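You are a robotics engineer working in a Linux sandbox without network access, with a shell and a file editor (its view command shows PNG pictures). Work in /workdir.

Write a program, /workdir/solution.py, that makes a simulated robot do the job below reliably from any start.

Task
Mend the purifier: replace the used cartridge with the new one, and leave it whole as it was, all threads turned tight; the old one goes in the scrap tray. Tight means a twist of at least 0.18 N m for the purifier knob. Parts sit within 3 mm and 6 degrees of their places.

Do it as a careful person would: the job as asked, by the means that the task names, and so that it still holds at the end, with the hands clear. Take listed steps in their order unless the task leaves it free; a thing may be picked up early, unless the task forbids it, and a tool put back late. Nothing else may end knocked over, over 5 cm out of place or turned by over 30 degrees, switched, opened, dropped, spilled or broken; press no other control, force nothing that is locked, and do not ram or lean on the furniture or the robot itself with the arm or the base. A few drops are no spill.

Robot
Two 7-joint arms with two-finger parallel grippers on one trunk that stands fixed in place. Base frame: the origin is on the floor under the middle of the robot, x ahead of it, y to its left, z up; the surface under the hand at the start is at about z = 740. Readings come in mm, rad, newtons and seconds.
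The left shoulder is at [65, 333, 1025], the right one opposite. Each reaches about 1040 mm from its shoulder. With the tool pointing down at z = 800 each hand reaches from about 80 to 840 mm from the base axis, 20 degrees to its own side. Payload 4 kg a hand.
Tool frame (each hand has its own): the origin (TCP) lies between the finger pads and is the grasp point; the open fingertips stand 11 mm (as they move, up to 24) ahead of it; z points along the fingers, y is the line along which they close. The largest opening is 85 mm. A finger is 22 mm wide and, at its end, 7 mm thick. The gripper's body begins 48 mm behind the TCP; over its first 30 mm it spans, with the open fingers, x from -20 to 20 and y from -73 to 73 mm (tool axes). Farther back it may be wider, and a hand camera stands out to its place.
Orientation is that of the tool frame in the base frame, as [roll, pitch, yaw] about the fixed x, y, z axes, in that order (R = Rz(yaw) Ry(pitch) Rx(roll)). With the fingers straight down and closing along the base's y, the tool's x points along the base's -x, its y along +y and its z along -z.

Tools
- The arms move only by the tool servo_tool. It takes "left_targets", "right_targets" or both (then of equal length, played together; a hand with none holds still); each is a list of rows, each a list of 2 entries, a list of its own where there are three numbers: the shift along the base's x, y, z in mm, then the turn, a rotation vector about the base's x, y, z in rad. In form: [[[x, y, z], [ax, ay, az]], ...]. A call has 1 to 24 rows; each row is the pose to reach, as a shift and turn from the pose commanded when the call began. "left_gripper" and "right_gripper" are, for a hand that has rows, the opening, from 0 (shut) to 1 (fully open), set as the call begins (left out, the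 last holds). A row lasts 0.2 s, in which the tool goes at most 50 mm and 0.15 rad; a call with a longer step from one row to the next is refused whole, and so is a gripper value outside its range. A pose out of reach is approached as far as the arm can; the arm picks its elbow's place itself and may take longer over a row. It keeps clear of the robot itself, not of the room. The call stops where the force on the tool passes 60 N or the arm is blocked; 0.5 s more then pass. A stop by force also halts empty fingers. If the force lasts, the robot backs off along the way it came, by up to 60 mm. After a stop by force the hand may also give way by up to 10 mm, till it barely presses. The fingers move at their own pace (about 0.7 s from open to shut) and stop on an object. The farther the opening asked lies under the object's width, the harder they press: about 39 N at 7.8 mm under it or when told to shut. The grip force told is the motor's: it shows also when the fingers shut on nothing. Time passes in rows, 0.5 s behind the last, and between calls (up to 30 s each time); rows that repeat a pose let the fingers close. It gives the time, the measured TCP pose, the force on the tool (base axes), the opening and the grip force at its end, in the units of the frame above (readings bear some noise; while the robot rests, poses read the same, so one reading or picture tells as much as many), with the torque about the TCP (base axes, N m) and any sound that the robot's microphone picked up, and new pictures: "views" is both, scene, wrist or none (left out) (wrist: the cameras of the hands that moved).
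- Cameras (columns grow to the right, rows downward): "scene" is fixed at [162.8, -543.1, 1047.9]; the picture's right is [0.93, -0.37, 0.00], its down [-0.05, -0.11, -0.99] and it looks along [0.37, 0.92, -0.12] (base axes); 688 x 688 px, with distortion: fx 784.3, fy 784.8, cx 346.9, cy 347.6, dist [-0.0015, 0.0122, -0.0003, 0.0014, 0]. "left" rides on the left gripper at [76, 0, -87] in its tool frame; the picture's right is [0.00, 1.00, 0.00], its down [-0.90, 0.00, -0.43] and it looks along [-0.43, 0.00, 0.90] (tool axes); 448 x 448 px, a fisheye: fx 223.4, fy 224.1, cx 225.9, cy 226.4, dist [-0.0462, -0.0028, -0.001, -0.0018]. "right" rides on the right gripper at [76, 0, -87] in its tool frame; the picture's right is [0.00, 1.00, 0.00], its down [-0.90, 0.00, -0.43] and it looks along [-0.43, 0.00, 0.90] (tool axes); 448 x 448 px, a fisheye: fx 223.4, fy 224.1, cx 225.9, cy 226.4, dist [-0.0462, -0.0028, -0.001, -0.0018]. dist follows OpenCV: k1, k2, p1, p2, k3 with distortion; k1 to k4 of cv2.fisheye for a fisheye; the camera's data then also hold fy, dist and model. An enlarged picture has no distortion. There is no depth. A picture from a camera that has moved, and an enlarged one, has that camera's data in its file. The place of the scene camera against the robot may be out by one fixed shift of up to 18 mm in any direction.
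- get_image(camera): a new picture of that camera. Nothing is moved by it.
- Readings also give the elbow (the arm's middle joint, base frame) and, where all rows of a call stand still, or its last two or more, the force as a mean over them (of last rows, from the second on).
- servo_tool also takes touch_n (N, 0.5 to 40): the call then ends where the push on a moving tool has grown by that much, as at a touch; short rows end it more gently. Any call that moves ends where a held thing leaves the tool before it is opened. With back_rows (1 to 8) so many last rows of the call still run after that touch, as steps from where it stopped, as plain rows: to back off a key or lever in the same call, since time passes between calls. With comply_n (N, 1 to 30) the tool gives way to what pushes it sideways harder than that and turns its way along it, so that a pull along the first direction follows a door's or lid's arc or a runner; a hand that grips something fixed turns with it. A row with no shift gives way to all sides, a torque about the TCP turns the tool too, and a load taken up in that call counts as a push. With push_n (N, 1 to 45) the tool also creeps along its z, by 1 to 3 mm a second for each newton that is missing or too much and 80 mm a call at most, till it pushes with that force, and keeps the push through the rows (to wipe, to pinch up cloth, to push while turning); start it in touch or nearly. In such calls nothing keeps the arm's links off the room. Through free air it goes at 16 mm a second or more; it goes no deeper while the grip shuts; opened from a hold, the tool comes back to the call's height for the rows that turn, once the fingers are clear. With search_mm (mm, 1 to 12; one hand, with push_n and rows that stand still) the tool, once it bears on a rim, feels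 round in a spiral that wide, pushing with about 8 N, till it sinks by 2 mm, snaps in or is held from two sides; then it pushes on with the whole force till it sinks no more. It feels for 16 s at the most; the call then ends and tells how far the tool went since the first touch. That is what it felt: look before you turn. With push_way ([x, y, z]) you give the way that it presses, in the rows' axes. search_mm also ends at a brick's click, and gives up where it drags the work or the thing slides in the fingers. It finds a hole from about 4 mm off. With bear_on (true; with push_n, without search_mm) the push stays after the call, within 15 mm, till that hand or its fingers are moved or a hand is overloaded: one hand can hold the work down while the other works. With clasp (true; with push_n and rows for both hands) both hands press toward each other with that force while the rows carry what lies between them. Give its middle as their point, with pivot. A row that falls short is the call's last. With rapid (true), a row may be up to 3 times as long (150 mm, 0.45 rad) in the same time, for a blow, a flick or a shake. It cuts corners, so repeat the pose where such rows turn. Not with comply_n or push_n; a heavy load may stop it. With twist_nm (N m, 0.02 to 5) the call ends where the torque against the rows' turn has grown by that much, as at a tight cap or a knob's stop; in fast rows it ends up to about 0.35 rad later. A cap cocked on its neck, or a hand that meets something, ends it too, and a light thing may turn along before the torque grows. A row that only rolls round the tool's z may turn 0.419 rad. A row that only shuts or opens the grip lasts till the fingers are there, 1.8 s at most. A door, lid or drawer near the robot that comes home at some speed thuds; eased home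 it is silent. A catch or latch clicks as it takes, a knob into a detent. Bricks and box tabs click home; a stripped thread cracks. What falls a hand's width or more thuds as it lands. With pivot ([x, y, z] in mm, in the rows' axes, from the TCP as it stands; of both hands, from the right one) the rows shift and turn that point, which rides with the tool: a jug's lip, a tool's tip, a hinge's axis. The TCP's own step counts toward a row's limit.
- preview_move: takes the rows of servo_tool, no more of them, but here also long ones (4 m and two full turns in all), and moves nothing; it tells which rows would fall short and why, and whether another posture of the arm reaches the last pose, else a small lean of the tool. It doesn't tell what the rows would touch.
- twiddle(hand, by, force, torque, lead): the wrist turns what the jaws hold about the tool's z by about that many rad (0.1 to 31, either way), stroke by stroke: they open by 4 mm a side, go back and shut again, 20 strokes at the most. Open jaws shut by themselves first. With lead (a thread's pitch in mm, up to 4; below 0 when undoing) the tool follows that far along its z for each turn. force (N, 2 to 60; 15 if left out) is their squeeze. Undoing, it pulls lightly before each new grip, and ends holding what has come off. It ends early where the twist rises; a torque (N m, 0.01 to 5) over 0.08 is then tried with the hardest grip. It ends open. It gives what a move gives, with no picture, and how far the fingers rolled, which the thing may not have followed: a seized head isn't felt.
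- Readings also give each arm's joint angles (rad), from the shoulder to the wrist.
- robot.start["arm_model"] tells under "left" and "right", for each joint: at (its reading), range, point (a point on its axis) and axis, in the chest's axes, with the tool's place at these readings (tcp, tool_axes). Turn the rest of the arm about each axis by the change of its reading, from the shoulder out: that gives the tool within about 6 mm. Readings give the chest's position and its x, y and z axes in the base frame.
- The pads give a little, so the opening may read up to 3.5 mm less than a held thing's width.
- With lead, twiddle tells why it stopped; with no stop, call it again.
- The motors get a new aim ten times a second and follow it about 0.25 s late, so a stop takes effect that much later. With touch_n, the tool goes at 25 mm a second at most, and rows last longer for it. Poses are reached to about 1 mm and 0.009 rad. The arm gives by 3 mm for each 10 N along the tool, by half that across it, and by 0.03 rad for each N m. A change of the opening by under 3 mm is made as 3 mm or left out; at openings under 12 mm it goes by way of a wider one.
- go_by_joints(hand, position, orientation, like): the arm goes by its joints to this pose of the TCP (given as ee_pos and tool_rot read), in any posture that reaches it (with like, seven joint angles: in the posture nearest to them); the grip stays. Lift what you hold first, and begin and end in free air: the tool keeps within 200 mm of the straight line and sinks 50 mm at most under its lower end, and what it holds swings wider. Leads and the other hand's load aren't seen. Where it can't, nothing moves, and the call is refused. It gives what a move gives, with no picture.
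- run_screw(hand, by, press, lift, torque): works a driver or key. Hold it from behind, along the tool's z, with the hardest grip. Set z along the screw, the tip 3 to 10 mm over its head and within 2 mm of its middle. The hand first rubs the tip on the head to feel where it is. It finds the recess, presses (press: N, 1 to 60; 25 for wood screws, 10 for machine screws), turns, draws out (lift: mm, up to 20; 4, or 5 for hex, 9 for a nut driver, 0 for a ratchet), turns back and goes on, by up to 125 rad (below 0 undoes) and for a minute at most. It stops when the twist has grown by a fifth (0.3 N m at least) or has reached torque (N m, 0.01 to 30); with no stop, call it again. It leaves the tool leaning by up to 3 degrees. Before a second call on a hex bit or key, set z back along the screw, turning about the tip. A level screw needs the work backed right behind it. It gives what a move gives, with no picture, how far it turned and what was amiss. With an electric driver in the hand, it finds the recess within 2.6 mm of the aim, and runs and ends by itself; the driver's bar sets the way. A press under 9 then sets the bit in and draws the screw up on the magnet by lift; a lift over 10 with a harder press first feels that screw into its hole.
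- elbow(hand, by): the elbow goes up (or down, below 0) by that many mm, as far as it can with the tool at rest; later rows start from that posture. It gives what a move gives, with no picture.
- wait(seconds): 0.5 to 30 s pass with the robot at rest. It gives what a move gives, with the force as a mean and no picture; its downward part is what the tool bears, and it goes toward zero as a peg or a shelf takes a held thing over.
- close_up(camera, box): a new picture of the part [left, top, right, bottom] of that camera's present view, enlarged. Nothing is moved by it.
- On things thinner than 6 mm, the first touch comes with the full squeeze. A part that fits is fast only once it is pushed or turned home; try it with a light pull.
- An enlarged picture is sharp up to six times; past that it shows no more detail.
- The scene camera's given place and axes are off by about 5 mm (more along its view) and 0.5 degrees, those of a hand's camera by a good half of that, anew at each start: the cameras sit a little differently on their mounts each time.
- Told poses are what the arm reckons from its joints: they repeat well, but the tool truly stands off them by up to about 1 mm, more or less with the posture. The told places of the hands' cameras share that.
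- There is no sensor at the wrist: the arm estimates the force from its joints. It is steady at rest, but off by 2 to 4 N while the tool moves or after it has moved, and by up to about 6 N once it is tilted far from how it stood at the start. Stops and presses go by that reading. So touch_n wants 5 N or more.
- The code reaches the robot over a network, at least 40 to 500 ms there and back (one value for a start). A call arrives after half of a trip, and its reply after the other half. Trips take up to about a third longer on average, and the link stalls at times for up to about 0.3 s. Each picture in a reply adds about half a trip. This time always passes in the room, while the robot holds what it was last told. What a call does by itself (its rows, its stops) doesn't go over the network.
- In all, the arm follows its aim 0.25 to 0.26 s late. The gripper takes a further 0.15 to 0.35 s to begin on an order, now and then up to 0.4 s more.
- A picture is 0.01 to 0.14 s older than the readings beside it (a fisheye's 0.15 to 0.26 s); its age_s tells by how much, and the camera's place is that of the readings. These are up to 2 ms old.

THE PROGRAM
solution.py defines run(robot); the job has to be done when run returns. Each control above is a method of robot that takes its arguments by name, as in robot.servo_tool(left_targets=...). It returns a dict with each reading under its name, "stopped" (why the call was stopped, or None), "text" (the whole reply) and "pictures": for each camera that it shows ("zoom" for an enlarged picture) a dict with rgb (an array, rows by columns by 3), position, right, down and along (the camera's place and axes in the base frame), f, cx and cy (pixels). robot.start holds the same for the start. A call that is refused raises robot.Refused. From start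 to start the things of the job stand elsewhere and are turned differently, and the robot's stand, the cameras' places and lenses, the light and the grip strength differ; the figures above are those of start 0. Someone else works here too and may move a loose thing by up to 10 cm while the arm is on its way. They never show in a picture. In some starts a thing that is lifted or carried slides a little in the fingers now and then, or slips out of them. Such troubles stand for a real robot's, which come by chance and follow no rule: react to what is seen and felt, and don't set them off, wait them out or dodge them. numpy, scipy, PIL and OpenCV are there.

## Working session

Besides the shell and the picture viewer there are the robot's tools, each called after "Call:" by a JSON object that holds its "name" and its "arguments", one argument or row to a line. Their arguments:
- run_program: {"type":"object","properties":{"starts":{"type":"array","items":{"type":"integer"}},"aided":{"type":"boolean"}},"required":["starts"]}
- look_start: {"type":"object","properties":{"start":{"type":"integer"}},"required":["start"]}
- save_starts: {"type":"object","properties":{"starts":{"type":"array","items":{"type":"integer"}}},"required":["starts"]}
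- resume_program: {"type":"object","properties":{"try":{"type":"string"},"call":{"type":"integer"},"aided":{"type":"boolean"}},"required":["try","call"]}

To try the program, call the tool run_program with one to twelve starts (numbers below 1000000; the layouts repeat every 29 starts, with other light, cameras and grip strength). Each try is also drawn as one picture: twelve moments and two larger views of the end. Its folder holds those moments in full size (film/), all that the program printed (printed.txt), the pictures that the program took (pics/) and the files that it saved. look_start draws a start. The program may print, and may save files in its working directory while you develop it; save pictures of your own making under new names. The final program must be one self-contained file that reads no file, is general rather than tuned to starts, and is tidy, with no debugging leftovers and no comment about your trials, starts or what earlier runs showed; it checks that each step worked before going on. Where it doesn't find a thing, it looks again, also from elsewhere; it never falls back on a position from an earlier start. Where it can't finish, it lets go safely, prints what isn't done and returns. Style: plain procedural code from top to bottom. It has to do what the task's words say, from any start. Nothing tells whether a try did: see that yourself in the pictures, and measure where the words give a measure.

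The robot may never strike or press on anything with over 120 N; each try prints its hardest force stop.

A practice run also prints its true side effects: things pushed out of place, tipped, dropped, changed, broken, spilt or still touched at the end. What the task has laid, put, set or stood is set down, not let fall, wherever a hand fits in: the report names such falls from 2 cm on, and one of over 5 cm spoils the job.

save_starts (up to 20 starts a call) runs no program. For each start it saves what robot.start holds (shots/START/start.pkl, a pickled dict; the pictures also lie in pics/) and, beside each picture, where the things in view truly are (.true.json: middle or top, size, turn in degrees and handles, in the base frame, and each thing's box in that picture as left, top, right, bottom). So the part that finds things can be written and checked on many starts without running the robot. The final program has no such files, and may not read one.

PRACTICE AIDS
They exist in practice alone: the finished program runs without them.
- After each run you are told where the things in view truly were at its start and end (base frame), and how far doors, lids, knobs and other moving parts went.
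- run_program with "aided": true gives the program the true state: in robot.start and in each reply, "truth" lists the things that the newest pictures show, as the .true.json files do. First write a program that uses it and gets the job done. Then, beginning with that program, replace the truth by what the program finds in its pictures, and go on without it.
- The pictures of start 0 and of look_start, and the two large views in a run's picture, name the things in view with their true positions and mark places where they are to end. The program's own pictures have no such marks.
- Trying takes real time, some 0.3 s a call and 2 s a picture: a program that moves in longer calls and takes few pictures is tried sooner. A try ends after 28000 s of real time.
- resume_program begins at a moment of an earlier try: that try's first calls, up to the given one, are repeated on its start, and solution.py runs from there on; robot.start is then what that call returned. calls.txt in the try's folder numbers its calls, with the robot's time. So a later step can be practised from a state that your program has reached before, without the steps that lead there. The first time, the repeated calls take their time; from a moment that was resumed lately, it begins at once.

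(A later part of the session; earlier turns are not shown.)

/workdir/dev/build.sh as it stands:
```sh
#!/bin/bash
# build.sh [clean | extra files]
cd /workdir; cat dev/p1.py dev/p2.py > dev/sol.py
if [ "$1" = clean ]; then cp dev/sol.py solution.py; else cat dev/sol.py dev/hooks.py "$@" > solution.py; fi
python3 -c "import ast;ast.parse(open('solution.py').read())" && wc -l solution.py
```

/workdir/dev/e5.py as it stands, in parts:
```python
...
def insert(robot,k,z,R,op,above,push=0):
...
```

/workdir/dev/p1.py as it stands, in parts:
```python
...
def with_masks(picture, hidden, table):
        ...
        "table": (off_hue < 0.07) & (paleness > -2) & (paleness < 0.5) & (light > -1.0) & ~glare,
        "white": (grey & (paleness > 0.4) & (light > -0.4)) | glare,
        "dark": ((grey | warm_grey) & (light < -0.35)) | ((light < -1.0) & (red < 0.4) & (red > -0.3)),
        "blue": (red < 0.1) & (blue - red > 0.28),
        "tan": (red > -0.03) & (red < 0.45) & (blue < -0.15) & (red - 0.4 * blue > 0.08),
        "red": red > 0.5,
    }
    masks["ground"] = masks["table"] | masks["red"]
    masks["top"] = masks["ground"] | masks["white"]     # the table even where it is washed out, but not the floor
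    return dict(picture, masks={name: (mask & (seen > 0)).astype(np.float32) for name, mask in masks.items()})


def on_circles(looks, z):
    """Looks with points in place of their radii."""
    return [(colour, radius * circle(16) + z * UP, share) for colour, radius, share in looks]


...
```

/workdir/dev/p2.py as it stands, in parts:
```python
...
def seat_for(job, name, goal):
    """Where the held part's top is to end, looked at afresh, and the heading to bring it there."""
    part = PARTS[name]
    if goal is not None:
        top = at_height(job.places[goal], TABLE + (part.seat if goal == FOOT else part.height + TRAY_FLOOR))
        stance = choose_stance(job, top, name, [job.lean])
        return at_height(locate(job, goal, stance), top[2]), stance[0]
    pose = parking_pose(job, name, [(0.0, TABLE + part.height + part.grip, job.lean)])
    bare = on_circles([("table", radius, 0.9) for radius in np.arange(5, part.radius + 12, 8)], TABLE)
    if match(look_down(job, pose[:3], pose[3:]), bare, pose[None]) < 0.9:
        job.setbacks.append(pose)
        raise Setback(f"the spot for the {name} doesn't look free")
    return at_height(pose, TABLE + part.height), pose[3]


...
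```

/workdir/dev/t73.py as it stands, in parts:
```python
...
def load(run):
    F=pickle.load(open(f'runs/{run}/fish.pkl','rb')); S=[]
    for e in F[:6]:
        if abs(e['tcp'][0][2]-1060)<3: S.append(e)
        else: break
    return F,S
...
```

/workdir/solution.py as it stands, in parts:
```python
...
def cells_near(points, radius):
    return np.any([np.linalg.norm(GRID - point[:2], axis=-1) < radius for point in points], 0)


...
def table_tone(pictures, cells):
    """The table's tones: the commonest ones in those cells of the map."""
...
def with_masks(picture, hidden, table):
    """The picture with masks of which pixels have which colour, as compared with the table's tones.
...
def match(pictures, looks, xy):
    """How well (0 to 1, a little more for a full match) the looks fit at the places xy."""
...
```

```bash
cd /workdir; grep -v '^ *[0-9]* *[0-9.]*     ' runs/066_start230/log.txt | cut -c1-220 | sed -n 70,115p; sed -n 160,204p runs/066_start230/calls.txt | cut -c1-200; ls runs/066_start230/pics | head -60
```

```text
159  458.8 TOP toward 37
159  458.8 PARK knob [519.   391.   766.5    0.13   0.  ]
169  480.4 go raised Setback the knob slipped out of the fingers
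170  481.3 go raised Setback the knob slipped out of the fingers
171  483.1 SHIFTED knob [526.76 421.21 766.5    0.64   0.  ] [519.   391.   766.5    0.13   0.  ]
180  491.4   match 4 dark ground 5647 -> [612.25 412.13] 0.01
180  491.4   match 4 dark ground 39320 -> [ 707.42 -165.78] 0.93
180  491.4 SURVEY {'foot': array([643.68, 200.19, 762.  ]), 'new cartridge': array([798.82, 348.76, 820.  ]), 'scrap tray': array([682.87, 407.48, 770.  ]), 'knob': array([ 707.42, -165.78,  764.  ])} front 399.0 wall 60
180  491.4 STANCE knob [ 707.42 -165.78  764.  ] [-0.66  0.45]
182  495.0   match 1 dark ground 549 -> [ 714.   -158.01] 0.00
182  495.0 locate raised Setback the knob doesn't show where it was
182  495.0 STANCE knob [643.68 200.19 888.  ] [-0.23  0.  ]
185  499.0   match 1 not table not dark 554 -> [651.45 258.45] 0.06
185  499.0 locate raised Setback the knob doesn't show where it was
185  499.0 LYING knob [406.06 291.42 758.5 ] -73 0.15 {'name': 'purifier knob', 'centre': [-825.0, 113.0, 18.0], 'size': [37.0, 37.0, 24.0], 'yaw': 128.0, 'tilt': 90, 'foot_top_z': [-7.0, 44.0]}
185  499.0 LYING knob [400.17 152.79 758.5 ] -83 0.41 {'name': 'purifier knob', 'centre': [-825.0, 113.0, 18.0], 'size': [37.0, 37.0, 24.0], 'yaw': 128.0, 'tilt': 90, 'foot_top_z': [-7.0, 44.0]}
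185  499.0 LYING knob [400.17 152.79 758.5 ] -83 0.41 {'name': 'purifier knob', 'centre': [-825.0, 113.0, 18.0], 'size': [37.0, 37.0, 24.0], 'yaw': 128.0, 'tilt': 90, 'foot_top_z': [-7.0, 44.0]}
185  499.0 LYING knob [ 717.46 -172.53  758.5 ] 75 0.81 {'name': 'purifier knob', 'centre': [-825.0, 113.0, 18.0], 'size': [37.0, 37.0, 24.0], 'yaw': 128.0, 'tilt': 90, 'foot_top_z': [-7.0, 44.0]}
185  499.0 choose_stance raised Setback the knob is out of reach
185  499.0 choose_stance raised Setback the knob is out of reach
185  499.0 choose_stance raised Setback the knob is out of reach
185  499.0 STANCE knob [592.98  80.99 875.  ] [-0.45  0.  ]
187  511.0 LYING knob [ 690.  -182.   758.5] -86 0.00 {'name': 'purifier knob', 'centre': [-825.0, 113.0, 18.0], 'size': [37.0, 37.0, 24.0], 'yaw': 128.0, 'tilt': 90, 'foot_top_z': [-7.0, 44.0]}
187  511.0 LYING knob [708.18 -99.88 758.5 ] 5 0.66 {'name': 'purifier knob', 'centre': [-825.0, 113.0, 18.0], 'size': [37.0, 37.0, 24.0], 'yaw': 128.0, 'tilt': 90, 'foot_top_z': [-7.0, 44.0]}
187  511.0 choose_stance raised Setback the knob is out of reach
187  511.0 choose_stance raised Setback the knob is out of reach
187  511.0 STANCE knob [628.91  40.07 875.  ] [-1.38  0.  ]
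189  518.4 LYING knob [ 706.48 -102.9   758.5 ] 24 1.00 {'name': 'purifier knob', 'centre': [-825.0, 113.0, 18.0], 'size': [37.0, 37.0, 24.0], 'yaw': 128.0, 'tilt': 90, 'foot_top_z': [-7.0, 44.0]}
189  518.4 see_lying raised Setback the knob doesn't show anywhere within reach
201  531.3   match 4 dark ground 3738 -> [413.99 256.  ] 0.00
201  531.3   match 4 dark ground 39334 -> [ 708.27 -165.71] 0.85
201  531.3 SURVEY {'foot': array([643.68, 200.19, 762.  ]), 'new cartridge': array([798.82, 348.76, 820.  ]), 'scrap tray': array([682.87, 407.48, 770.  ]), 'knob': array([ 708.27, -165.71,  764.  ])} front 399.0 wall 60
201  531.3 STANCE knob [ 708.27 -165.71  764.  ] [-0.66  0.45]
203  534.9   match 1 dark ground 550 -> [ 714. -158.] 0.00
203  534.9 locate raised Setback the knob doesn't show where it was
203  534.9 STANCE knob [643.68 200.19 888.  ] [-0.23  0.  ]
206  539.1   match 1 not table not dark 554 -> [665.9  214.19] 0.03
206  539.1 locate raised Setback the knob doesn't show where it was
206  539.1 LYING knob [400.18 370.3  758.5 ] -62 0.16 {'name': 'purifier knob', 'centre': [-825.0, 113.0, 18.0], 'size': [37.0, 37.0, 24.0], 'yaw': 128.0, 'tilt': 90, 'foot_top_z': [-7.0, 44.0]}
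206  539.1 LYING knob [400.18 370.3  758.5 ] -62 0.16 {'name': 'purifier knob', 'centre': [-825.0, 113.0, 18.0], 'size': [37.0, 37.0, 24.0], 'yaw': 128.0, 'tilt': 90, 'foot_top_z': [-7.0, 44.0]}
206  539.1 LYING knob [400.18 370.3  758.5 ] -62 0.16 {'name': 'purifier knob', 'centre': [-825.0, 113.0, 18.0], 'size': [37.0, 37.0, 24.0], 'yaw': 128.0, 'tilt': 90, 'foot_top_z': [-7.0, 44.0]}
206  539.1 LYING knob [ 705.35 -168.63  758.5 ] 3 0.70 {'name': 'purifier knob', 'centre': [-825.0, 113.0, 18.0], 'size': [37.0, 37.0, 24.0], 'yaw': 128.0, 'tilt': 90, 'foot_top_z': [-7.0, 44.0]}
206  539.1 choose_stance raised Setback the knob is out of reach
206  539.1 choose_stance raised Setback the knob is out of reach
206  539.1 STANCE knob [627.21  -1.18 875.  ] [0.16 0.  ]
208  553.2 LYING knob [ 719.91 -164.79  758.5 ] 72 0.40 {'name': 'purifier knob', 'centre': [-825.0, 113.0, 18.0], 'size': [37.0, 37.0, 24.0], 'yaw': 128.0, 'tilt': 90, 'foot_top_z': [-7.0, 44.0]}
160 461.6 s servo_tool
161 462.6 s servo_tool
162 464.4 s servo_tool
163 465.3 s servo_tool
164 470.7 s servo_tool
165 473.3 s servo_tool
166 475.3 s servo_tool
167 477.7 s servo_tool
168 478.7 s servo_tool
169 480.4 s servo_tool
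170 481.3 s servo_tool
171 483.1 s servo_tool
172 484.1 s servo_tool
173 485.9 s servo_tool
174 486.0 s get_image
175 487.8 s servo_tool
176 487.9 s get_image
177 489.7 s servo_tool
178 489.8 s get_image
179 491.4 s servo_tool
180 491.5 s get_image
181 495.0 s servo_tool
182 495.1 s get_image
183 497.5 s servo_tool
184 499.0 s servo_tool
185 499.1 s get_image
186 511.0 s servo_tool
187 511.1 s get_image
188 518.4 s servo_tool
189 518.5 s get_image
190 519.8 s servo_tool
191 520.8 s servo_tool
192 521.6 s elbow
193 524.4 s servo_tool
194 525.8 s servo_tool
195 525.9 s get_image
196 527.5 s servo_tool
197 527.6 s get_image
198 529.4 s servo_tool
199 529.5 s get_image
200 531.3 s servo_tool
201 531.4 s get_image
202 534.9 s servo_tool
203 534.9 s get_image
204 537.5 s servo_tool
000_left.json
000_left.png
000_right.json
000_right.png
000_scene.json
000_scene.png
006_left.json
006_left.png
008_left.json
008_left.png
011_left.json
011_left.png
013_left.json
013_left.png
015_left.json
015_left.png
018_left.json
018_left.png
020_left.json
020_left.png
021_zoom.json
021_zoom.png
023_zoom.json
023_zoom.png
026_zoom.json
026_zoom.png
028_zoom.json
028_zoom.png
031_zoom.json
031_zoom.png
033_zoom.json
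033_zoom.png
036_zoom.json
036_zoom.png
038_zoom.json
038_zoom.png
042_left.json
042_left.png
043_zoom.json
043_zoom.png
047_zoom.json
047_zoom.png
062_left.json
062_left.png
065_left.json
065_left.png
067_left.json
067_left.png
069_left.json
069_left.png
072_left.json
072_left.png
075_left.json
075_left.png
078_left.json
078_left.png
080_left.json
080_left.png
085_left.json
085_left.png
```

```bash
cd /workdir; sed -n 40,70p runs/066_start230/calls.txt | cut -c1-100; python3 - <<'E'
import cv2, numpy as np, glob
fs=sorted(glob.glob('runs/066_start230/pics/0[6-9]*_left.png'))
print(fs)
ims=[cv2.imread(f) for f in fs[:8]]
for im,f in zip(ims,fs): cv2.putText(im,f[-12:],(5,20),0,0.6,(0,0,255),2)
cv2.imwrite('dev/a.png',np.vstack([np.hstack(ims[:4]),np.hstack(ims[4:8])]))
E
```

```text
40 115.5 s twiddle
41 116.5 s servo_tool
42 188.3 s twiddle
43 189.3 s servo_tool
44 260.9 s twiddle
45 261.9 s servo_tool
46 282.4 s twiddle
47 283.6 s servo_tool
48 289.1 s servo_tool
49 290.8 s servo_tool
50 290.9 s get_image
51 291.9 s servo_tool
52 293.5 s servo_tool
53 293.6 s get_image
54 295.2 s servo_tool
55 295.3 s get_image
56 297.1 s servo_tool
57 297.2 s get_image
58 298.8 s servo_tool
59 298.9 s get_image
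60 302.0 s servo_tool
61 303.2 s servo_tool
62 303.3 s get_image
63 304.3 s servo_tool
64 306.1 s servo_tool
65 306.2 s get_image
66 308.0 s servo_tool
67 308.1 s get_image
68 309.2 s servo_tool
69 311.0 s servo_tool
70 312.0 s servo_tool
['runs/066_start230/pics/062_left.png', 'runs/066_start230/pics/065_left.png', 'runs/066_start230/pics/067_left.png', 'runs/066_start230/pics/069_left.png', 'runs/066_start230/pics/072_left.png', 'runs/066_start230/pics/075_left.png', 'runs/066_start230/pics/078_left.png', 'runs/066_start230/pics/080_left.png', 'runs/066_start230/pics/085_left.png', 'runs/066_start230/pics/088_left.png', 'runs/066_start230/pics/090_left.png', 'runs/066_start230/pics/092_left.png', 'runs/066_start230/pics/094_left.png', 'runs/066_start230/pics/097_left.png']
```

View /workdir/dev/a.png

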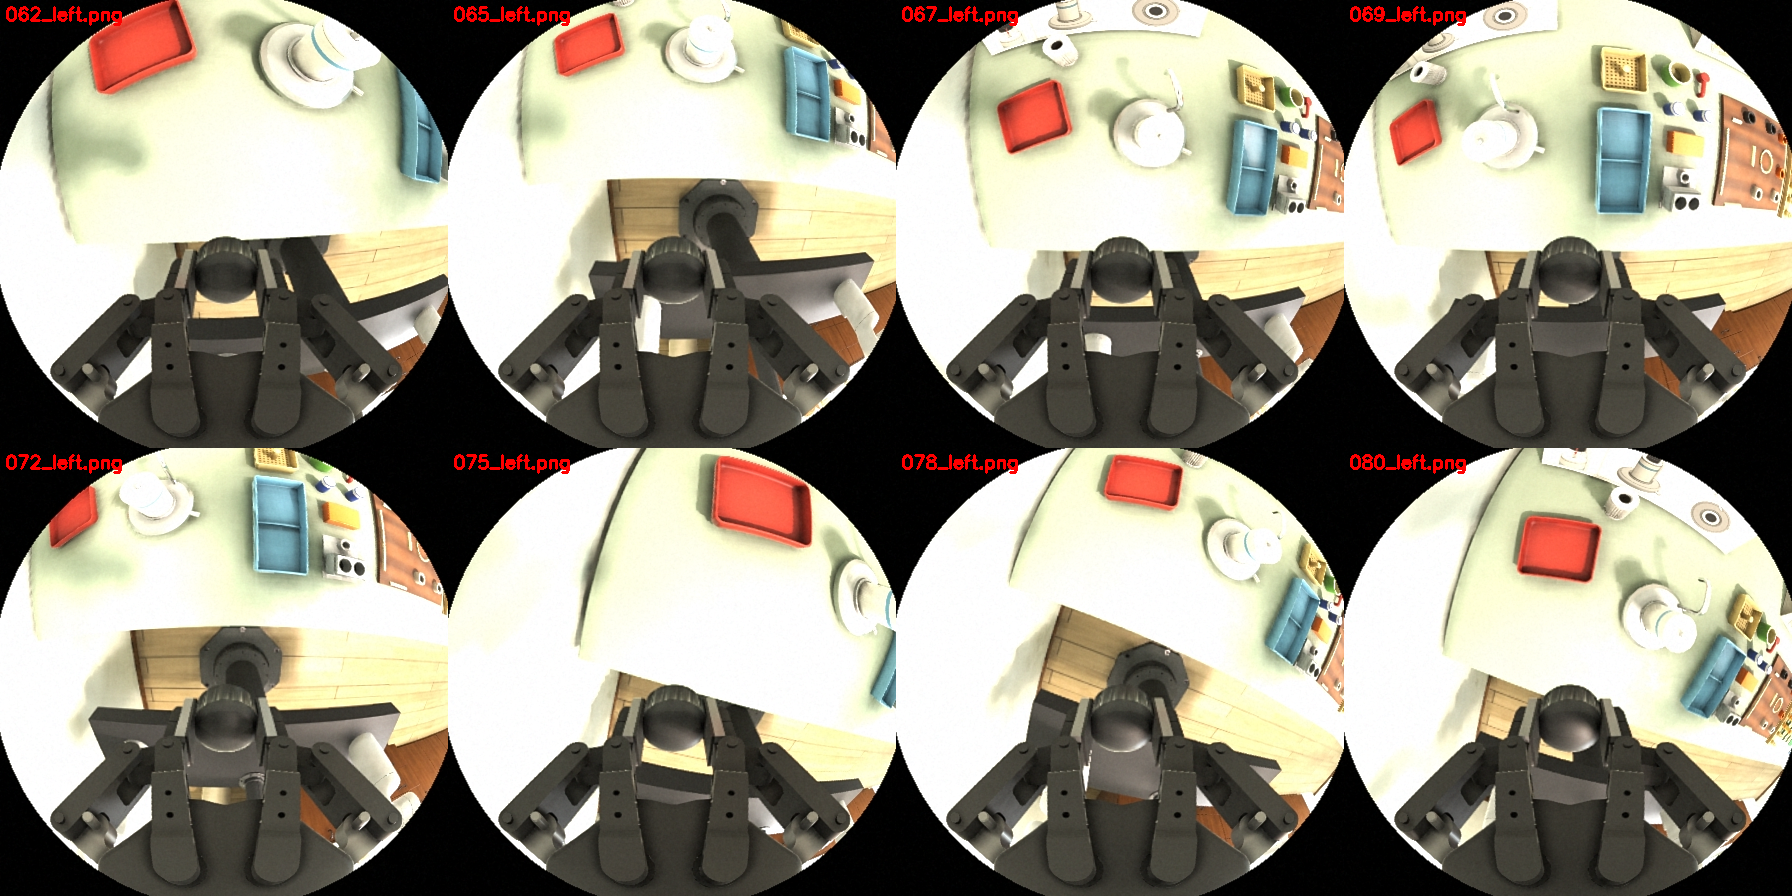

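```bash
cd /workdir; cp dev/p1.py dev/p1.bak066; cp dev/p2.py dev/p2.bak066; python3 - <<'E'
p=open('dev/p1.py').read()
old='''    masks["top"] = masks["ground"] | masks["white"]     # the table even where it is washed out, but not the floor
'''
new='''    masks["bare"] = masks["table"] | glare
    masks["top"] = masks["ground"] | masks["white"]     # the table even where it is washed out, but not the floor
'''
assert old in p
open('dev/p1.py','w').write(p.replace(old,new))
p=open('dev/p2.py').read()
old='''on_circles([("table", radius, 0.9) for radius in np.arange(5'''
new='''on_circles([("bare", radius, 0.9) for radius in np.arange(5'''
assert old in p
open('dev/p2.py','w').write(p.replace(old,new))
E
dev/build.sh clean; awk 'length>120' solution.py; python3 -m pyflakes solution.py 2>&1 | head; python3 - <<'E'
import ast,re
s=open('/workdir/solution.py').read()
t=ast.parse(s)
names=set()
for n in t.body:
    if isinstance(n,(ast.FunctionDef,ast.ClassDef)): names.add(n.name)
    elif isinstance(n,ast.Assign):
        for x in ast.walk(n.targets[0]):
            if isinstance(x,ast.Name): names.add(x.id)
    elif isinstance(n,(ast.Import,ast.ImportFrom)):
        for a in n.names: names.add(a.asname or a.name)
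print([n for n in names if len(re.findall(r'\b'+n+r'\b',s))<2])
# unused locals / args
for f in ast.walk(t):
    if isinstance(f,ast.FunctionDef):
        st={x.id for x in ast.walk(f) if isinstance(x,ast.Name) and isinstance(x.ctx,ast.Store)}|{a.arg for a in f.args.args}
        ld={x.id for x in ast.walk(f) if isinstance(x,ast.Name) and isinstance(x.ctx,ast.Load)}
        u=st-ld-{'_'}
        if u: print(f.name,u)
print(re.findall(r'truth|open\(|pickle|start \d',s))
import sys; sys.path.insert(0,'/workdir')
import solution as S, numpy as np, cv2, json
for k,(x,y) in (('062',(549,310)),('075',(537,484))):
    d=json.load(open(f'/workdir/runs/066_start230/pics/{k}_left.json')); print(d.keys())
E
```

```text
1273 solution.py
python3.13: No module named pyflakes
['run']
[]
dict_keys(['position', 'right', 'down', 'along', 'f', 'cx', 'cy', 'fy', 'dist', 'model', 'age_s'])
dict_keys(['position', 'right', 'down', 'along', 'f', 'cx', 'cy', 'fy', 'dist', 'model', 'age_s'])
```

```bash
cd /workdir; python3 - <<'E'
import sys; sys.path.insert(0,'/workdir')
import solution as S, numpy as np, cv2, json
for k,(x,y) in (('062',(549,310)),('075',(537,484))):
    d=json.load(open(f'/workdir/runs/066_start230/pics/{k}_left.json'))
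    p={a:(np.array(b) if isinstance(b,list) else b) for a,b in d.items()}
    p['rgb']=cv2.imread(f'/workdir/runs/066_start230/pics/{k}_left.png')[...,::-1].copy()
    cells=S.cells_near([np.array([x,y])],75)
    m=S.with_masks(p,[],S.table_tone([p],cells))
    for c in ('table','bare'):
        bare=S.on_circles([(c,r,0.9) for r in np.arange(5,30.5,8)],740)
        print(k,c,S.match([m],bare,np.array([[x,y,0.]])))
E
rm -rf __pycache__
```

```text
062 table [1.00944015]
062 bare [1.05]
075 table [0.79518078]
075 bare [1.05]
```

Call:
{"name": "run_program", "arguments": {
  "starts": [250,251,252,253,254,255,256,257,258,259,260,261],
  "aided": false
}}

```text
start 250: the program ran to its end; ended at 766 s after 260 calls; force stops 0; side effects: none; picture: runs/067_start250/film.png
truly, at the start (base frame, mm): purifier foot middle [660.0, 175.0, 808.0], turned -96.0 degrees; new cartridge middle [685.0, 332.0, 780.0], turned -102.0 degrees; purifier housing middle [645.0, 185.0, 813.0], turned -96.0 degrees; purifier knob middle [645.0, 185.0, 876.0], turned -96.0 degrees; scrap tray top [546.0, 352.0, 744.0], turned -106.0 degrees; scrap tray middle [546.0, 352.0, 755.0], turned -106.0 degrees; water pump middle [547.0, -195.0, 766.0], turned -90.0 degrees; water basin middle [597.0, -65.0, 760.0], turned -90.0 degrees
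truly, at the end (base frame, mm): purifier foot middle [660.0, 175.0, 808.0], turned -96.0 degrees; purifier housing middle [645.0, 185.0, 813.0], turned -131.0 degrees; purifier knob middle [645.0, 185.0, 876.0], turned -48.0 degrees; used cartridge middle [546.0, 354.0, 784.0], turned -79.0 degrees; scrap tray top [546.0, 352.0, 744.0], turned -106.0 degrees; scrap tray middle [546.0, 352.0, 755.0], turned -106.0 degrees; water pump middle [547.0, -195.0, 766.0], turned -90.0 degrees
Done: the new cartridge is in, the knob is tight and the used cartridge is in the tray.

start 251: the program ran to its end; ended at 809 s after 268 calls; force stops 0; side effects: none; picture: runs/067_start251/film.png
truly, at the start (base frame, mm): purifier foot middle [561.0, 114.0, 808.0], turned -94.0 degrees; new cartridge middle [644.0, 317.0, 780.0], turned -68.0 degrees; purifier housing middle [546.0, 124.0, 813.0], turned -94.0 degrees; purifier knob middle [546.0, 124.0, 876.0], turned -94.0 degrees; scrap tray top [417.0, 291.0, 744.0], turned -90.0 degrees; scrap tray middle [417.0, 291.0, 755.0], turned -90.0 degrees; water basin middle [497.0, -115.0, 760.0], turned -90.0 degrees; water pump middle [447.0, -245.0, 766.0], turned -90.0 degrees; battery cover middle [542.0, -245.0, 755.0], turned -90.0 degrees
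truly, at the end (base frame, mm): purifier foot middle [561.0, 115.0, 808.0], turned -94.0 degrees; purifier housing middle [546.0, 123.0, 813.0], turned -93.0 degrees; purifier knob middle [546.0, 124.0, 876.0], turned -39.0 degrees; used cartridge middle [417.0, 292.0, 784.0], turned -79.0 degrees; scrap tray top [417.0, 291.0, 744.0], turned -90.0 degrees; scrap tray middle [417.0, 291.0, 755.0], turned -90.0 degrees; water pump middle [447.0, -245.0, 766.0], turned -90.0 degrees; battery cover middle [542.0, -245.0, 755.0], turned -90.0 degrees; battery middle [607.0, -280.0, 765.0], turned -90.0 degrees; water basin middle [497.0, -115.0, 760.0], turned -90.0 degrees; battery middle [607.0, -210.0, 765.0], turned -90.0 degrees
Done: the new cartridge is in, the knob is tight and the used cartridge is in the tray.

start 252: the program ran to its end; ended at 764 s after 261 calls; force stops 0; side effects: none; picture: runs/067_start252/film.png
truly, at the start (base frame, mm): purifier foot middle [513.0, 70.0, 808.0], turned -75.0 degrees; new cartridge middle [596.0, 303.0, 780.0], turned -98.0 degrees; purifier housing middle [496.0, 74.0, 813.0], turned -75.0 degrees; purifier knob middle [496.0, 74.0, 876.0], turned -75.0 degrees; scrap tray top [462.0, 258.0, 744.0], turned -77.0 degrees; scrap tray middle [462.0, 258.0, 755.0], turned -77.0 degrees; water basin middle [447.0, -115.0, 760.0], turned -90.0 degrees; water pump middle [397.0, -245.0, 766.0], turned -90.0 degrees; battery cover middle [492.0, -245.0, 755.0], turned -90.0 degrees; battery middle [557.0, -210.0, 765.0], turned -90.0 degrees
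truly, at the end (base frame, mm): purifier foot middle [513.0, 70.0, 808.0], turned -75.0 degrees; purifier housing middle [496.0, 74.0, 813.0], turned -64.0 degrees; purifier knob middle [496.0, 74.0, 876.0], turned -5.0 degrees; used cartridge middle [462.0, 260.0, 784.0], turned -78.0 degrees; scrap tray top [462.0, 258.0, 744.0], turned -77.0 degrees; scrap tray middle [462.0, 258.0, 755.0], turned -77.0 degrees; water pump middle [397.0, -245.0, 766.0], turned -90.0 degrees; battery cover middle [492.0, -245.0, 755.0], turned -90.0 degrees; battery middle [557.0, -280.0, 765.0], turned -90.0 degrees; battery middle [557.0, -210.0, 765.0], turned -90.0 degrees; water basin middle [447.0, -115.0, 760.0], turned -90.0 degrees; leaflet middle [786.0, 119.0, 873.0], turned -92.0 degrees; pump spout middle [628.0, -286.0, 753.0], turned 80.0 degrees; dipping cup middle [632.0, -218.0, 762.0], turned -90.0 degrees
Done: the new cartridge is in, the knob is tight and the used cartridge is in the tray.

start 253: the program ran to its end; ended at 819 s after 258 calls; force stops 0; side effects: none; picture: runs/067_start253/film.png
truly, at the start (base frame, mm): purifier foot middle [655.0, 247.0, 808.0], turned -77.0 degrees; new cartridge middle [681.0, 402.0, 780.0], turned -73.0 degrees; purifier housing middle [638.0, 252.0, 813.0], turned -77.0 degrees; purifier knob middle [638.0, 252.0, 876.0], turned -77.0 degrees; scrap tray top [572.0, 473.0, 744.0], turned -90.0 degrees; water pump middle [497.0, -145.0, 766.0], turned -90.0 degrees; water basin middle [547.0, -15.0, 760.0], turned -90.0 degrees; battery cover middle [592.0, -145.0, 755.0], turned -90.0 degrees; battery middle [657.0, -110.0, 765.0], turned -90.0 degrees; battery middle [657.0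, -180.0, 765.0], turned -90.0 degrees; scrap tray middle [572.0, 473.0, 755.0], turned -90.0 degrees; noodle strainer middle [719.0, -15.0, 761.0], turned -90.0 degrees
truly, at the end (base frame, mm): purifier foot middle [655.0, 248.0, 808.0], turned -77.0 degrees; purifier housing middle [637.0, 252.0, 813.0], turned -82.0 degrees; purifier knob middle [638.0, 252.0, 876.0], turned -9.0 degrees; used cartridge middle [572.0, 475.0, 784.0], turned -60.0 degrees; scrap tray top [572.0, 473.0, 744.0], turned -90.0 degrees; scrap tray middle [572.0, 473.0, 755.0], turned -90.0 degrees; water pump middle [497.0, -145.0, 766.0], turned -90.0 degrees; battery cover middle [592.0, -145.0, 755.0], turned -90.0 degrees; leaflet middle [901.0, 265.0, 873.0], turned -86.0 degrees
Done: the new cartridge is in, the knob is tight and the used cartridge is in the tray.

start 254: the program ran to its end; ended at 733 s after 259 calls; force stops 0; side effects: none; picture: runs/067_start254/film.png
truly, at the start (base frame, mm): purifier foot middle [495.0, 59.0, 808.0], turned -116.0 degrees; new cartridge middle [686.0, 264.0, 780.0], turned -98.0 degrees; purifier housing middle [484.0, 73.0, 813.0], turned -116.0 degrees; purifier knob middle [484.0, 73.0, 876.0], turned -116.0 degrees; scrap tray top [615.0, 373.0, 744.0], turned 0.0 degrees; water basin middle [547.0, -115.0, 760.0], turned -90.0 degrees; water pump middle [497.0, -245.0, 766.0], turned -90.0 degrees; battery cover middle [592.0, -245.0, 755.0], turned -90.0 degrees; battery middle [657.0, -210.0, 765.0], turned -90.0 degrees
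truly, at the end (base frame, mm): purifier foot middle [494.0, 59.0, 808.0], turned -116.0 degrees; purifier housing middle [484.0, 73.0, 813.0], turned -111.0 degrees; purifier knob middle [484.0, 73.0, 876.0], turned 116.0 degrees; used cartridge middle [615.0, 373.0, 784.0], turned -80.0 degrees; scrap tray top [615.0, 373.0, 744.0], turned 0.0 degrees; scrap tray middle [615.0, 373.0, 755.0], turned 0.0 degrees; water pump middle [497.0, -245.0, 766.0], turned -90.0 degrees; leaflet middle [902.0, 208.0, 873.0], turned -89.0 degrees; battery cover middle [592.0, -245.0, 755.0], turned -90.0 degrees; water basin middle [547.0, -115.0, 760.0], turned -90.0 degrees
Done: the new cartridge is in, the knob is tight and the used cartridge is in the tray.

start 255: the program ran to its end; ended at 759 s after 263 calls; force stops 0; side effects: none; picture: runs/067_start255/film.png
truly, at the start (base frame, mm): purifier foot middle [380.0, 132.0, 808.0], turned -141.0 degrees; new cartridge middle [530.0, 332.0, 780.0], turned -96.0 degrees; purifier housing middle [377.0, 149.0, 813.0], turned -141.0 degrees; purifier knob middle [377.0, 149.0, 876.0], turned -141.0 degrees; scrap tray top [516.0, 445.0, 744.0], turned -79.0 degrees; water basin middle [397.0, -65.0, 760.0], turned -90.0 degrees; battery middle [507.0, -160.0, 765.0], turned -90.0 degrees; water pump middle [347.0, -195.0, 766.0], turned -90.0 degrees; battery cover middle [442.0, -195.0, 755.0], turned -90.0 degrees; noodle strainer middle [569.0, -65.0, 761.0], turned -90.0 degrees; battery middle [507.0, -230.0, 765.0], turned -90.0 degrees; dipping cup middle [582.0, -168.0, 762.0], turned -90.0 degrees; scrap tray middle [516.0, 445.0, 755.0], turned -79.0 degrees
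truly, at the end (base frame, mm): purifier foot middle [381.0, 132.0, 808.0], turned -140.0 degrees; purifier housing middle [377.0, 149.0, 813.0], turned -134.0 degrees; purifier knob middle [377.0, 149.0, 876.0], turned 84.0 degrees; used cartridge middle [515.0, 447.0, 784.0], turned -91.0 degrees; scrap tray top [516.0, 445.0, 744.0], turned -79.0 degrees; scrap tray middle [516.0, 445.0, 755.0], turned -79.0 degrees; leaflet middle [731.0, 248.0, 873.0], turned -88.0 degrees; battery cover middle [442.0, -195.0, 755.0], turned -90.0 degrees; water pump middle [347.0, -195.0, 766.0], turned -90.0 degrees; battery middle [507.0, -230.0, 765.0], turned -90.0 degrees; battery middle [507.0, -160.0, 765.0], turned -90.0 degrees; pump spout middle [578.0, -236.0, 753.0], turned 80.0 degrees; dipping cup middle [582.0, -168.0, 762.0], turned -90.0 degrees; water basin middle [397.0, -65.0, 760.0], turned -90.0 degrees
Done: the new cartridge is in, the knob is tight and the used cartridge is in the tray.

start 256: the program ran to its end; ended at 1000 s after 404 calls; force stops 0; side effects: none; picture: runs/067_start256/film.png
truly, at the start (base frame, mm): purifier foot middle [388.0, 61.0, 808.0], turned -114.0 degrees; new cartridge middle [496.0, 250.0, 780.0], turned -101.0 degrees; purifier housing middle [377.0, 74.0, 813.0], turned -114.0 degrees; purifier knob middle [377.0, 74.0, 876.0], turned -114.0 degrees; scrap tray top [472.0, 392.0, 744.0], turned -177.0 degrees; water basin middle [397.0, -115.0, 760.0], turned -90.0 degrees; noodle strainer middle [569.0, -115.0, 761.0], turned -90.0 degrees; battery middle [507.0, -210.0, 765.0], turned -90.0 degrees; battery cover middle [442.0, -245.0, 755.0], turned -90.0 degrees; dipping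 cup middle [582.0, -218.0, 762.0], turned -90.0 degrees; battery middle [507.0, -280.0, 765.0], turned -90.0 degrees; water pump middle [347.0, -245.0, 766.0], turned -90.0 degrees; scrap tray middle [472.0, 392.0, 755.0], turned -177.0 degrees; pump spout middle [578.0, -286.0, 753.0], turned 80.0 degrees
truly, at the end (base frame, mm): purifier foot middle [388.0, 60.0, 808.0], turned -114.0 degrees; purifier housing middle [377.0, 75.0, 813.0], turned -113.0 degrees; purifier knob middle [377.0, 74.0, 876.0], turned 117.0 degrees; used cartridge middle [472.0, 393.0, 784.0], turned -67.0 degrees; scrap tray top [472.0, 392.0, 744.0], turned -177.0 degrees; scrap tray middle [472.0, 392.0, 755.0], turned -177.0 degrees; battery cover middle [442.0, -245.0, 755.0], turned -90.0 degrees; water pump middle [347.0, -245.0, 766.0], turned -90.0 degrees; battery middle [507.0, -280.0, 765.0], turned -90.0 degrees; leaflet middle [747.0, 200.0, 873.0], turned -95.0 degrees; battery middle [507.0, -210.0, 765.0], turned -90.0 degrees; water basin middle [397.0, -115.0, 760.0], turned -90.0 degrees; pump spout middle [578.0, -286.0, 753.0], turned 80.0 degrees; dipping cup middle [582.0, -218.0, 762.0], turned -90.0 degrees
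Setback: the new cartridge slipped out of the fingers
Setback: the seal ring doesn't show between the fingers
Done: the new cartridge is in, the knob is tight and the used cartridge is in the tray.

start 257: the program ran to its end; ended at 821 s after 286 calls; force stops 0; side effects: none; picture: runs/067_start257/film.png
truly, at the start (base frame, mm): purifier foot middle [458.0, 80.0, 808.0], turned -95.0 degrees; new cartridge middle [573.0, 235.0, 780.0], turned -90.0 degrees; purifier housing middle [443.0, 89.0, 813.0], turned -95.0 degrees; purifier knob middle [443.0, 89.0, 876.0], turned -95.0 degrees; scrap tray top [349.0, 385.0, 744.0], turned -59.0 degrees; water basin middle [447.0, -65.0, 760.0], turned -90.0 degrees; water pump middle [397.0, -195.0, 766.0], turned -90.0 degrees; battery cover middle [492.0, -195.0, 755.0], turned -90.0 degrees; battery middle [557.0, -160.0, 765.0], turned -90.0 degrees; noodle strainer middle [619.0, -65.0, 761.0], turned -90.0 degrees; battery middle [557.0, -230.0, 765.0], turned -90.0 degrees; scrap tray middle [349.0, 385.0, 755.0], turned -59.0 degrees; dipping cup middle [632.0, -168.0, 762.0], turned -90.0 degrees; pump spout middle [628.0, -237.0, 753.0], turned 80.0 degrees
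truly, at the end (base frame, mm): purifier foot middle [458.0, 79.0, 808.0], turned -95.0 degrees; purifier housing middle [442.0, 88.0, 813.0], turned -95.0 degrees; purifier knob middle [443.0, 89.0, 876.0], turned 141.0 degrees; used cartridge middle [349.0, 385.0, 784.0], turned -25.0 degrees; scrap tray top [349.0, 385.0, 744.0], turned -59.0 degrees; scrap tray middle [349.0, 385.0, 755.0], turned -59.0 degrees; water pump middle [397.0, -195.0, 766.0], turned -90.0 degrees; battery cover middle [492.0, -195.0, 755.0], turned -90.0 degrees; battery middle [557.0, -230.0, 765.0], turned -90.0 degrees; battery middle [557.0, -160.0, 765.0], turned -90.0 degrees; water basin middle [447.0, -65.0, 760.0], turned -90.0 degrees; pump spout middle [628.0, -237.0, 753.0], turned 80.0 degrees
Setback: the new cartridge doesn't show between the fingers
Done: the new cartridge is in, the knob is tight and the used cartridge is in the tray.

start 258: the program ran to its end; ended at 814 s after 324 calls; force stops 0; side effects: none; picture: runs/067_start258/film.png
truly, at the start (base frame, mm): purifier foot middle [587.0, 75.0, 808.0], turned -90.0 degrees; new cartridge middle [626.0, 279.0, 780.0], turned -94.0 degrees; purifier housing middle [571.0, 83.0, 813.0], turned -90.0 degrees; purifier knob middle [571.0, 83.0, 876.0], turned -90.0 degrees; scrap tray top [411.0, 332.0, 744.0], turned -97.0 degrees; scrap tray middle [411.0, 332.0, 755.0], turned -97.0 degrees; water basin middle [497.0, -115.0, 760.0], turned -90.0 degrees; water pump middle [447.0, -245.0, 766.0], turned -90.0 degrees; battery cover middle [542.0, -245.0, 755.0], turned -90.0 degrees; battery middle [607.0, -210.0, 765.0], turned -90.0 degrees; battery middle [607.0, -280.0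, 765.0], turned -90.0 degrees; noodle strainer middle [669.0, -115.0, 761.0], turned -90.0 degrees; dipping cup middle [682.0, -218.0, 762.0], turned -90.0 degrees; leaflet middle [834.0, 170.0, 873.0], turned -81.0 degrees; pump spout middle [678.0, -287.0, 753.0], turned 80.0 degrees
truly, at the end (base frame, mm): purifier foot middle [587.0, 75.0, 808.0], turned -90.0 degrees; purifier housing middle [571.0, 83.0, 813.0], turned -29.0 degrees; purifier knob middle [571.0, 83.0, 876.0], turned 150.0 degrees; used cartridge middle [411.0, 333.0, 784.0], turned -75.0 degrees; scrap tray top [411.0, 332.0, 744.0], turned -97.0 degrees; scrap tray middle [411.0, 332.0, 755.0], turned -97.0 degrees; water pump middle [447.0, -245.0, 766.0], turned -90.0 degrees; battery cover middle [542.0, -245.0, 755.0], turned -90.0 degrees; battery middle [607.0, -280.0, 765.0], turned -90.0 degrees; water basin middle [497.0, -115.0, 760.0], turned -90.0 degrees; battery middle [607.0, -210.0, 765.0], turned -90.0 degrees
Setback: the seal ring slipped out of the fingers
Setback: the fingers met something over the housing
Done: the new cartridge is in, the knob is tight and the used cartridge is in the tray.

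start 259: the program ran to its end; ended at 799 s after 261 calls; force stops 0; side effects: none; picture: runs/067_start259/film.png
truly, at the start (base frame, mm): purifier foot middle [652.0, 185.0, 808.0], turned -124.0 degrees; new cartridge middle [805.0, 353.0, 780.0], turned -108.0 degrees; purifier housing middle [644.0, 201.0, 813.0], turned -124.0 degrees; purifier knob middle [644.0, 201.0, 876.0], turned -124.0 degrees; scrap tray top [686.0, 413.0, 744.0], turned -77.0 degrees; water pump middle [547.0, -145.0, 766.0], turned -90.0 degrees; water basin middle [597.0, -15.0, 760.0], turned -90.0 degrees; battery cover middle [642.0, -145.0, 755.0], turned -90.0 degrees; battery middle [707.0, -110.0, 765.0], turned -90.0 degrees
truly, at the end (base frame, mm): purifier foot middle [653.0, 185.0, 808.0], turned -124.0 degrees; purifier housing middle [644.0, 201.0, 813.0], turned -124.0 degrees; purifier knob middle [644.0, 201.0, 876.0], turned -77.0 degrees; used cartridge middle [686.0, 415.0, 784.0], turned -103.0 degrees; scrap tray top [686.0, 413.0, 744.0], turned -77.0 degrees; scrap tray middle [686.0, 413.0, 755.0], turned -77.0 degrees; leaflet middle [957.0, 316.0, 873.0], turned -89.0 degrees; water pump middle [547.0, -145.0, 766.0], turned -90.0 degrees
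Done: the new cartridge is in, the knob is tight and the used cartridge is in the tray.

start 260: the program ran to its end; ended at 814 s after 260 calls; force stops 0; side effects: none; picture: runs/067_start260/film.png
truly, at the start (base frame, mm): purifier foot middle [583.0, 151.0, 808.0], turned -82.0 degrees; new cartridge middle [554.0, 375.0, 780.0], turned -87.0 degrees; purifier housing middle [567.0, 157.0, 813.0], turned -82.0 degrees; purifier knob middle [567.0, 157.0, 876.0], turned -82.0 degrees; scrap tray top [453.0, 415.0, 744.0], turned 19.0 degrees; water basin middle [447.0, -15.0, 760.0], turned -90.0 degrees; water pump middle [397.0, -145.0, 766.0], turned -90.0 degrees; battery cover middle [492.0, -145.0, 755.0], turned -90.0 degrees; scrap tray middle [453.0, 415.0, 755.0], turned 19.0 degrees; battery middle [557.0, -110.0, 765.0], turned -90.0 degrees; battery middle [557.0, -180.0, 765.0], turned -90.0 degrees; noodle strainer middle [619.0, -15.0, 761.0], turned -90.0 degrees; dipping cup middle [632.0, -118.0, 762.0], turned -90.0 degrees; pump spout middle [628.0, -186.0, 753.0], turned 80.0 degrees
truly, at the end (base frame, mm): purifier foot middle [583.0, 151.0, 808.0], turned -82.0 degrees; purifier housing middle [567.0, 157.0, 813.0], turned -77.0 degrees; purifier knob middle [567.0, 157.0, 876.0], turned -23.0 degrees; used cartridge middle [454.0, 415.0, 784.0], turned -60.0 degrees; scrap tray top [453.0, 415.0, 744.0], turned 19.0 degrees; scrap tray middle [453.0, 415.0, 755.0], turned 19.0 degrees; water pump middle [397.0, -145.0, 766.0], turned -90.0 degrees; battery cover middle [492.0, -145.0, 755.0], turned -90.0 degrees; battery middle [557.0, -180.0, 765.0], turned -90.0 degrees; battery middle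 [557.0, -110.0, 765.0], turned -90.0 degrees; medium post middle [457.0, -588.0, 791.0], turned -90.0 degrees; leaflet middle [815.0, 314.0, 873.0], turned -88.0 degrees
Done: the new cartridge is in, the knob is tight and the used cartridge is in the tray.

start 261: the program ran to its end; ended at 789 s after 262 calls; force stops 0; side effects: none; picture: runs/067_start261/film.png
truly, at the start (base frame, mm): purifier foot middle [564.0, 137.0, 808.0], turned -122.0 degrees; new cartridge middle [633.0, 222.0, 780.0], turned -121.0 degrees; purifier housing middle [555.0, 152.0, 813.0], turned -122.0 degrees; purifier knob middle [555.0, 152.0, 876.0], turned -122.0 degrees; scrap tray top [451.0, 372.0, 744.0], turned -92.0 degrees; scrap tray middle [451.0, 372.0, 755.0], turned -92.0 degrees; water basin middle [497.0, -65.0, 760.0], turned -90.0 degrees; water pump middle [447.0, -195.0, 766.0], turned -90.0 degrees; battery cover middle [542.0, -195.0, 755.0], turned -90.0 degrees; battery middle [607.0, -160.0, 765.0], turned -90.0 degrees
truly, at the end (base frame, mm): purifier foot middle [564.0, 137.0, 808.0], turned -122.0 degrees; purifier housing middle [555.0, 152.0, 813.0], turned -128.0 degrees; purifier knob middle [555.0, 152.0, 876.0], turned -79.0 degrees; used cartridge middle [452.0, 372.0, 784.0], turned -98.0 degrees; scrap tray top [451.0, 372.0, 744.0], turned -92.0 degrees; scrap tray middle [451.0, 372.0, 755.0], turned -92.0 degrees; water pump middle [447.0, -195.0, 766.0], turned -90.0 degrees; battery cover middle [542.0, -195.0, 755.0], turned -90.0 degrees; battery middle [607.0, -230.0, 765.0], turned -90.0 degrees; battery middle [607.0, -160.0, 765.0], turned -90.0 degrees
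Done: the new cartridge is in, the knob is tight and the used cartridge is in the tray.
```

View /workdir/runs/067_start258/film.png

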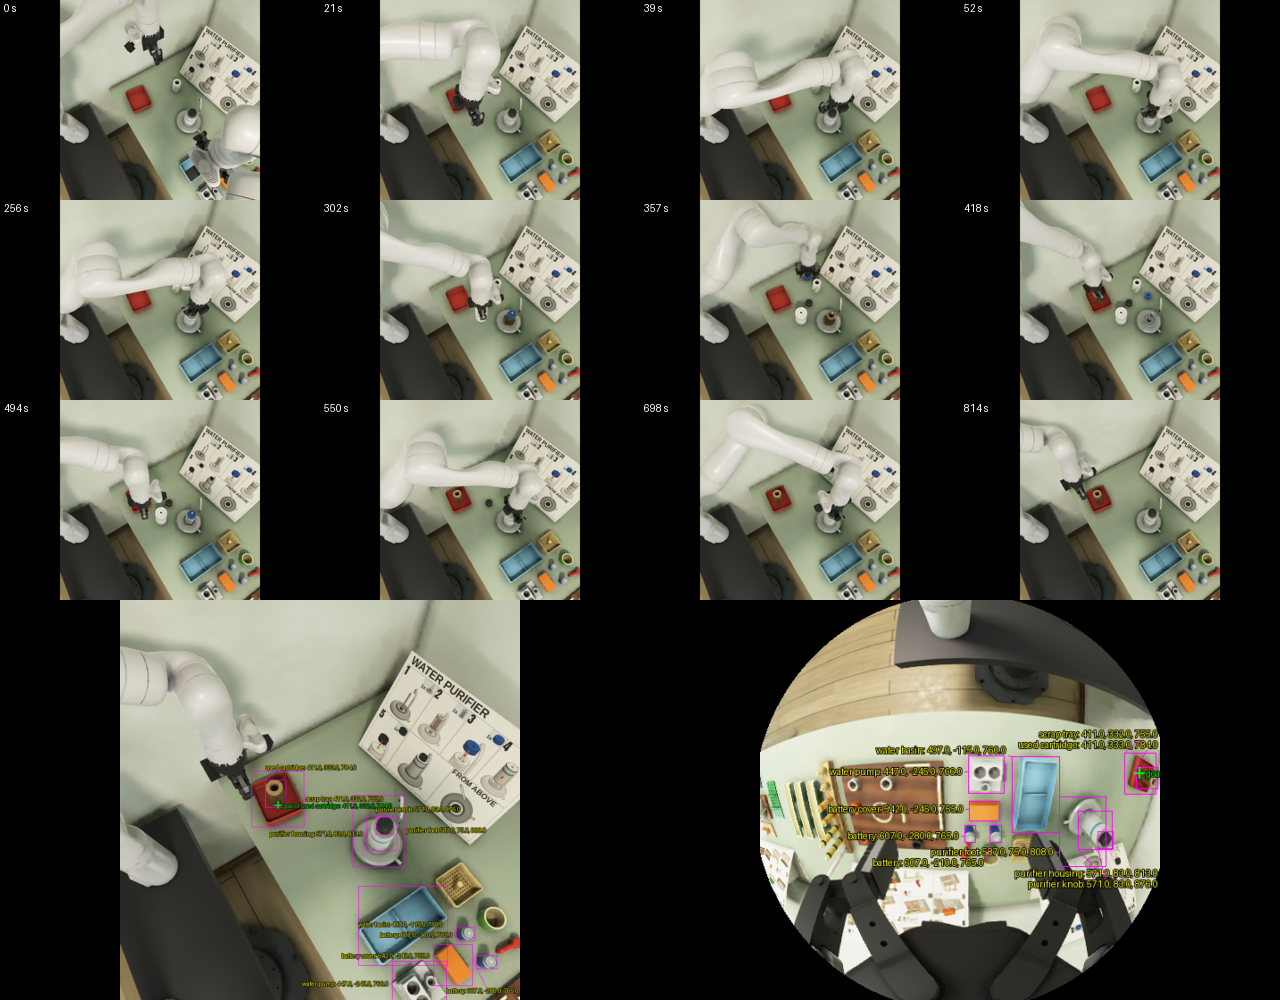

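View /workdir/runs/067_start256/film.png

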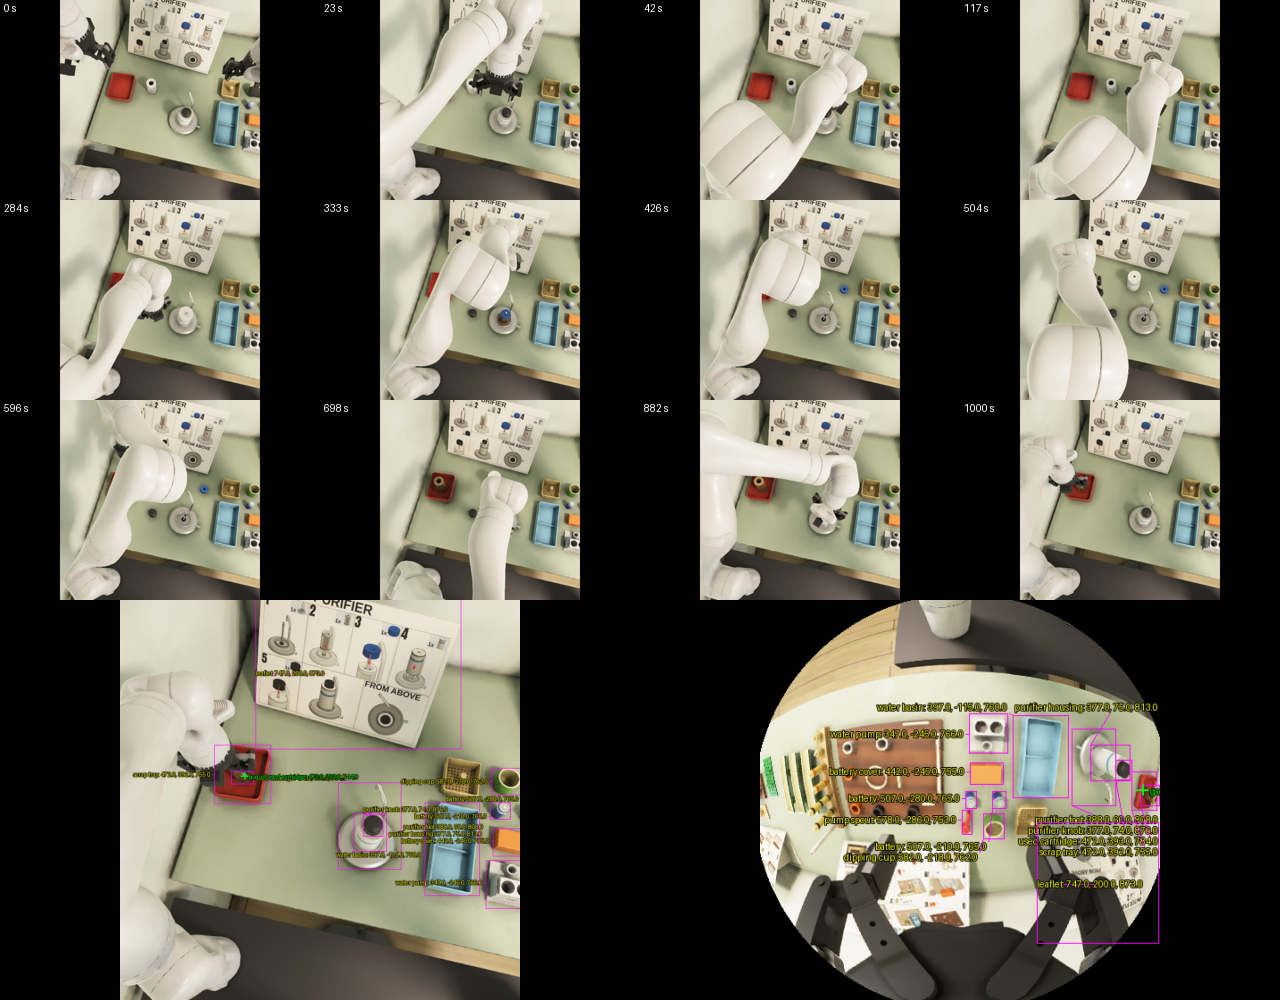

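```bash
cd /workdir; ls runs/067_start258; tail -5 runs/067_start258/calls.txt; cat runs/067_start258/printed.txt; cmp solution.py dev/sol.py && echo clean; cp solution.py dev/sol067.py
```

```text
calls.txt
film
film.png
pics
printed.txt
solution.py
320 812.4 s servo_tool
321 812.4 s get_image
322 812.6 s close_up
323 813.8 s servo_tool
324 813.9 s get_image
Setback: the seal ring slipped out of the fingers
Setback: the fingers met something over the housing
Done: the new cartridge is in, the knob is tight and the used cartridge is in the tray.
clean
```

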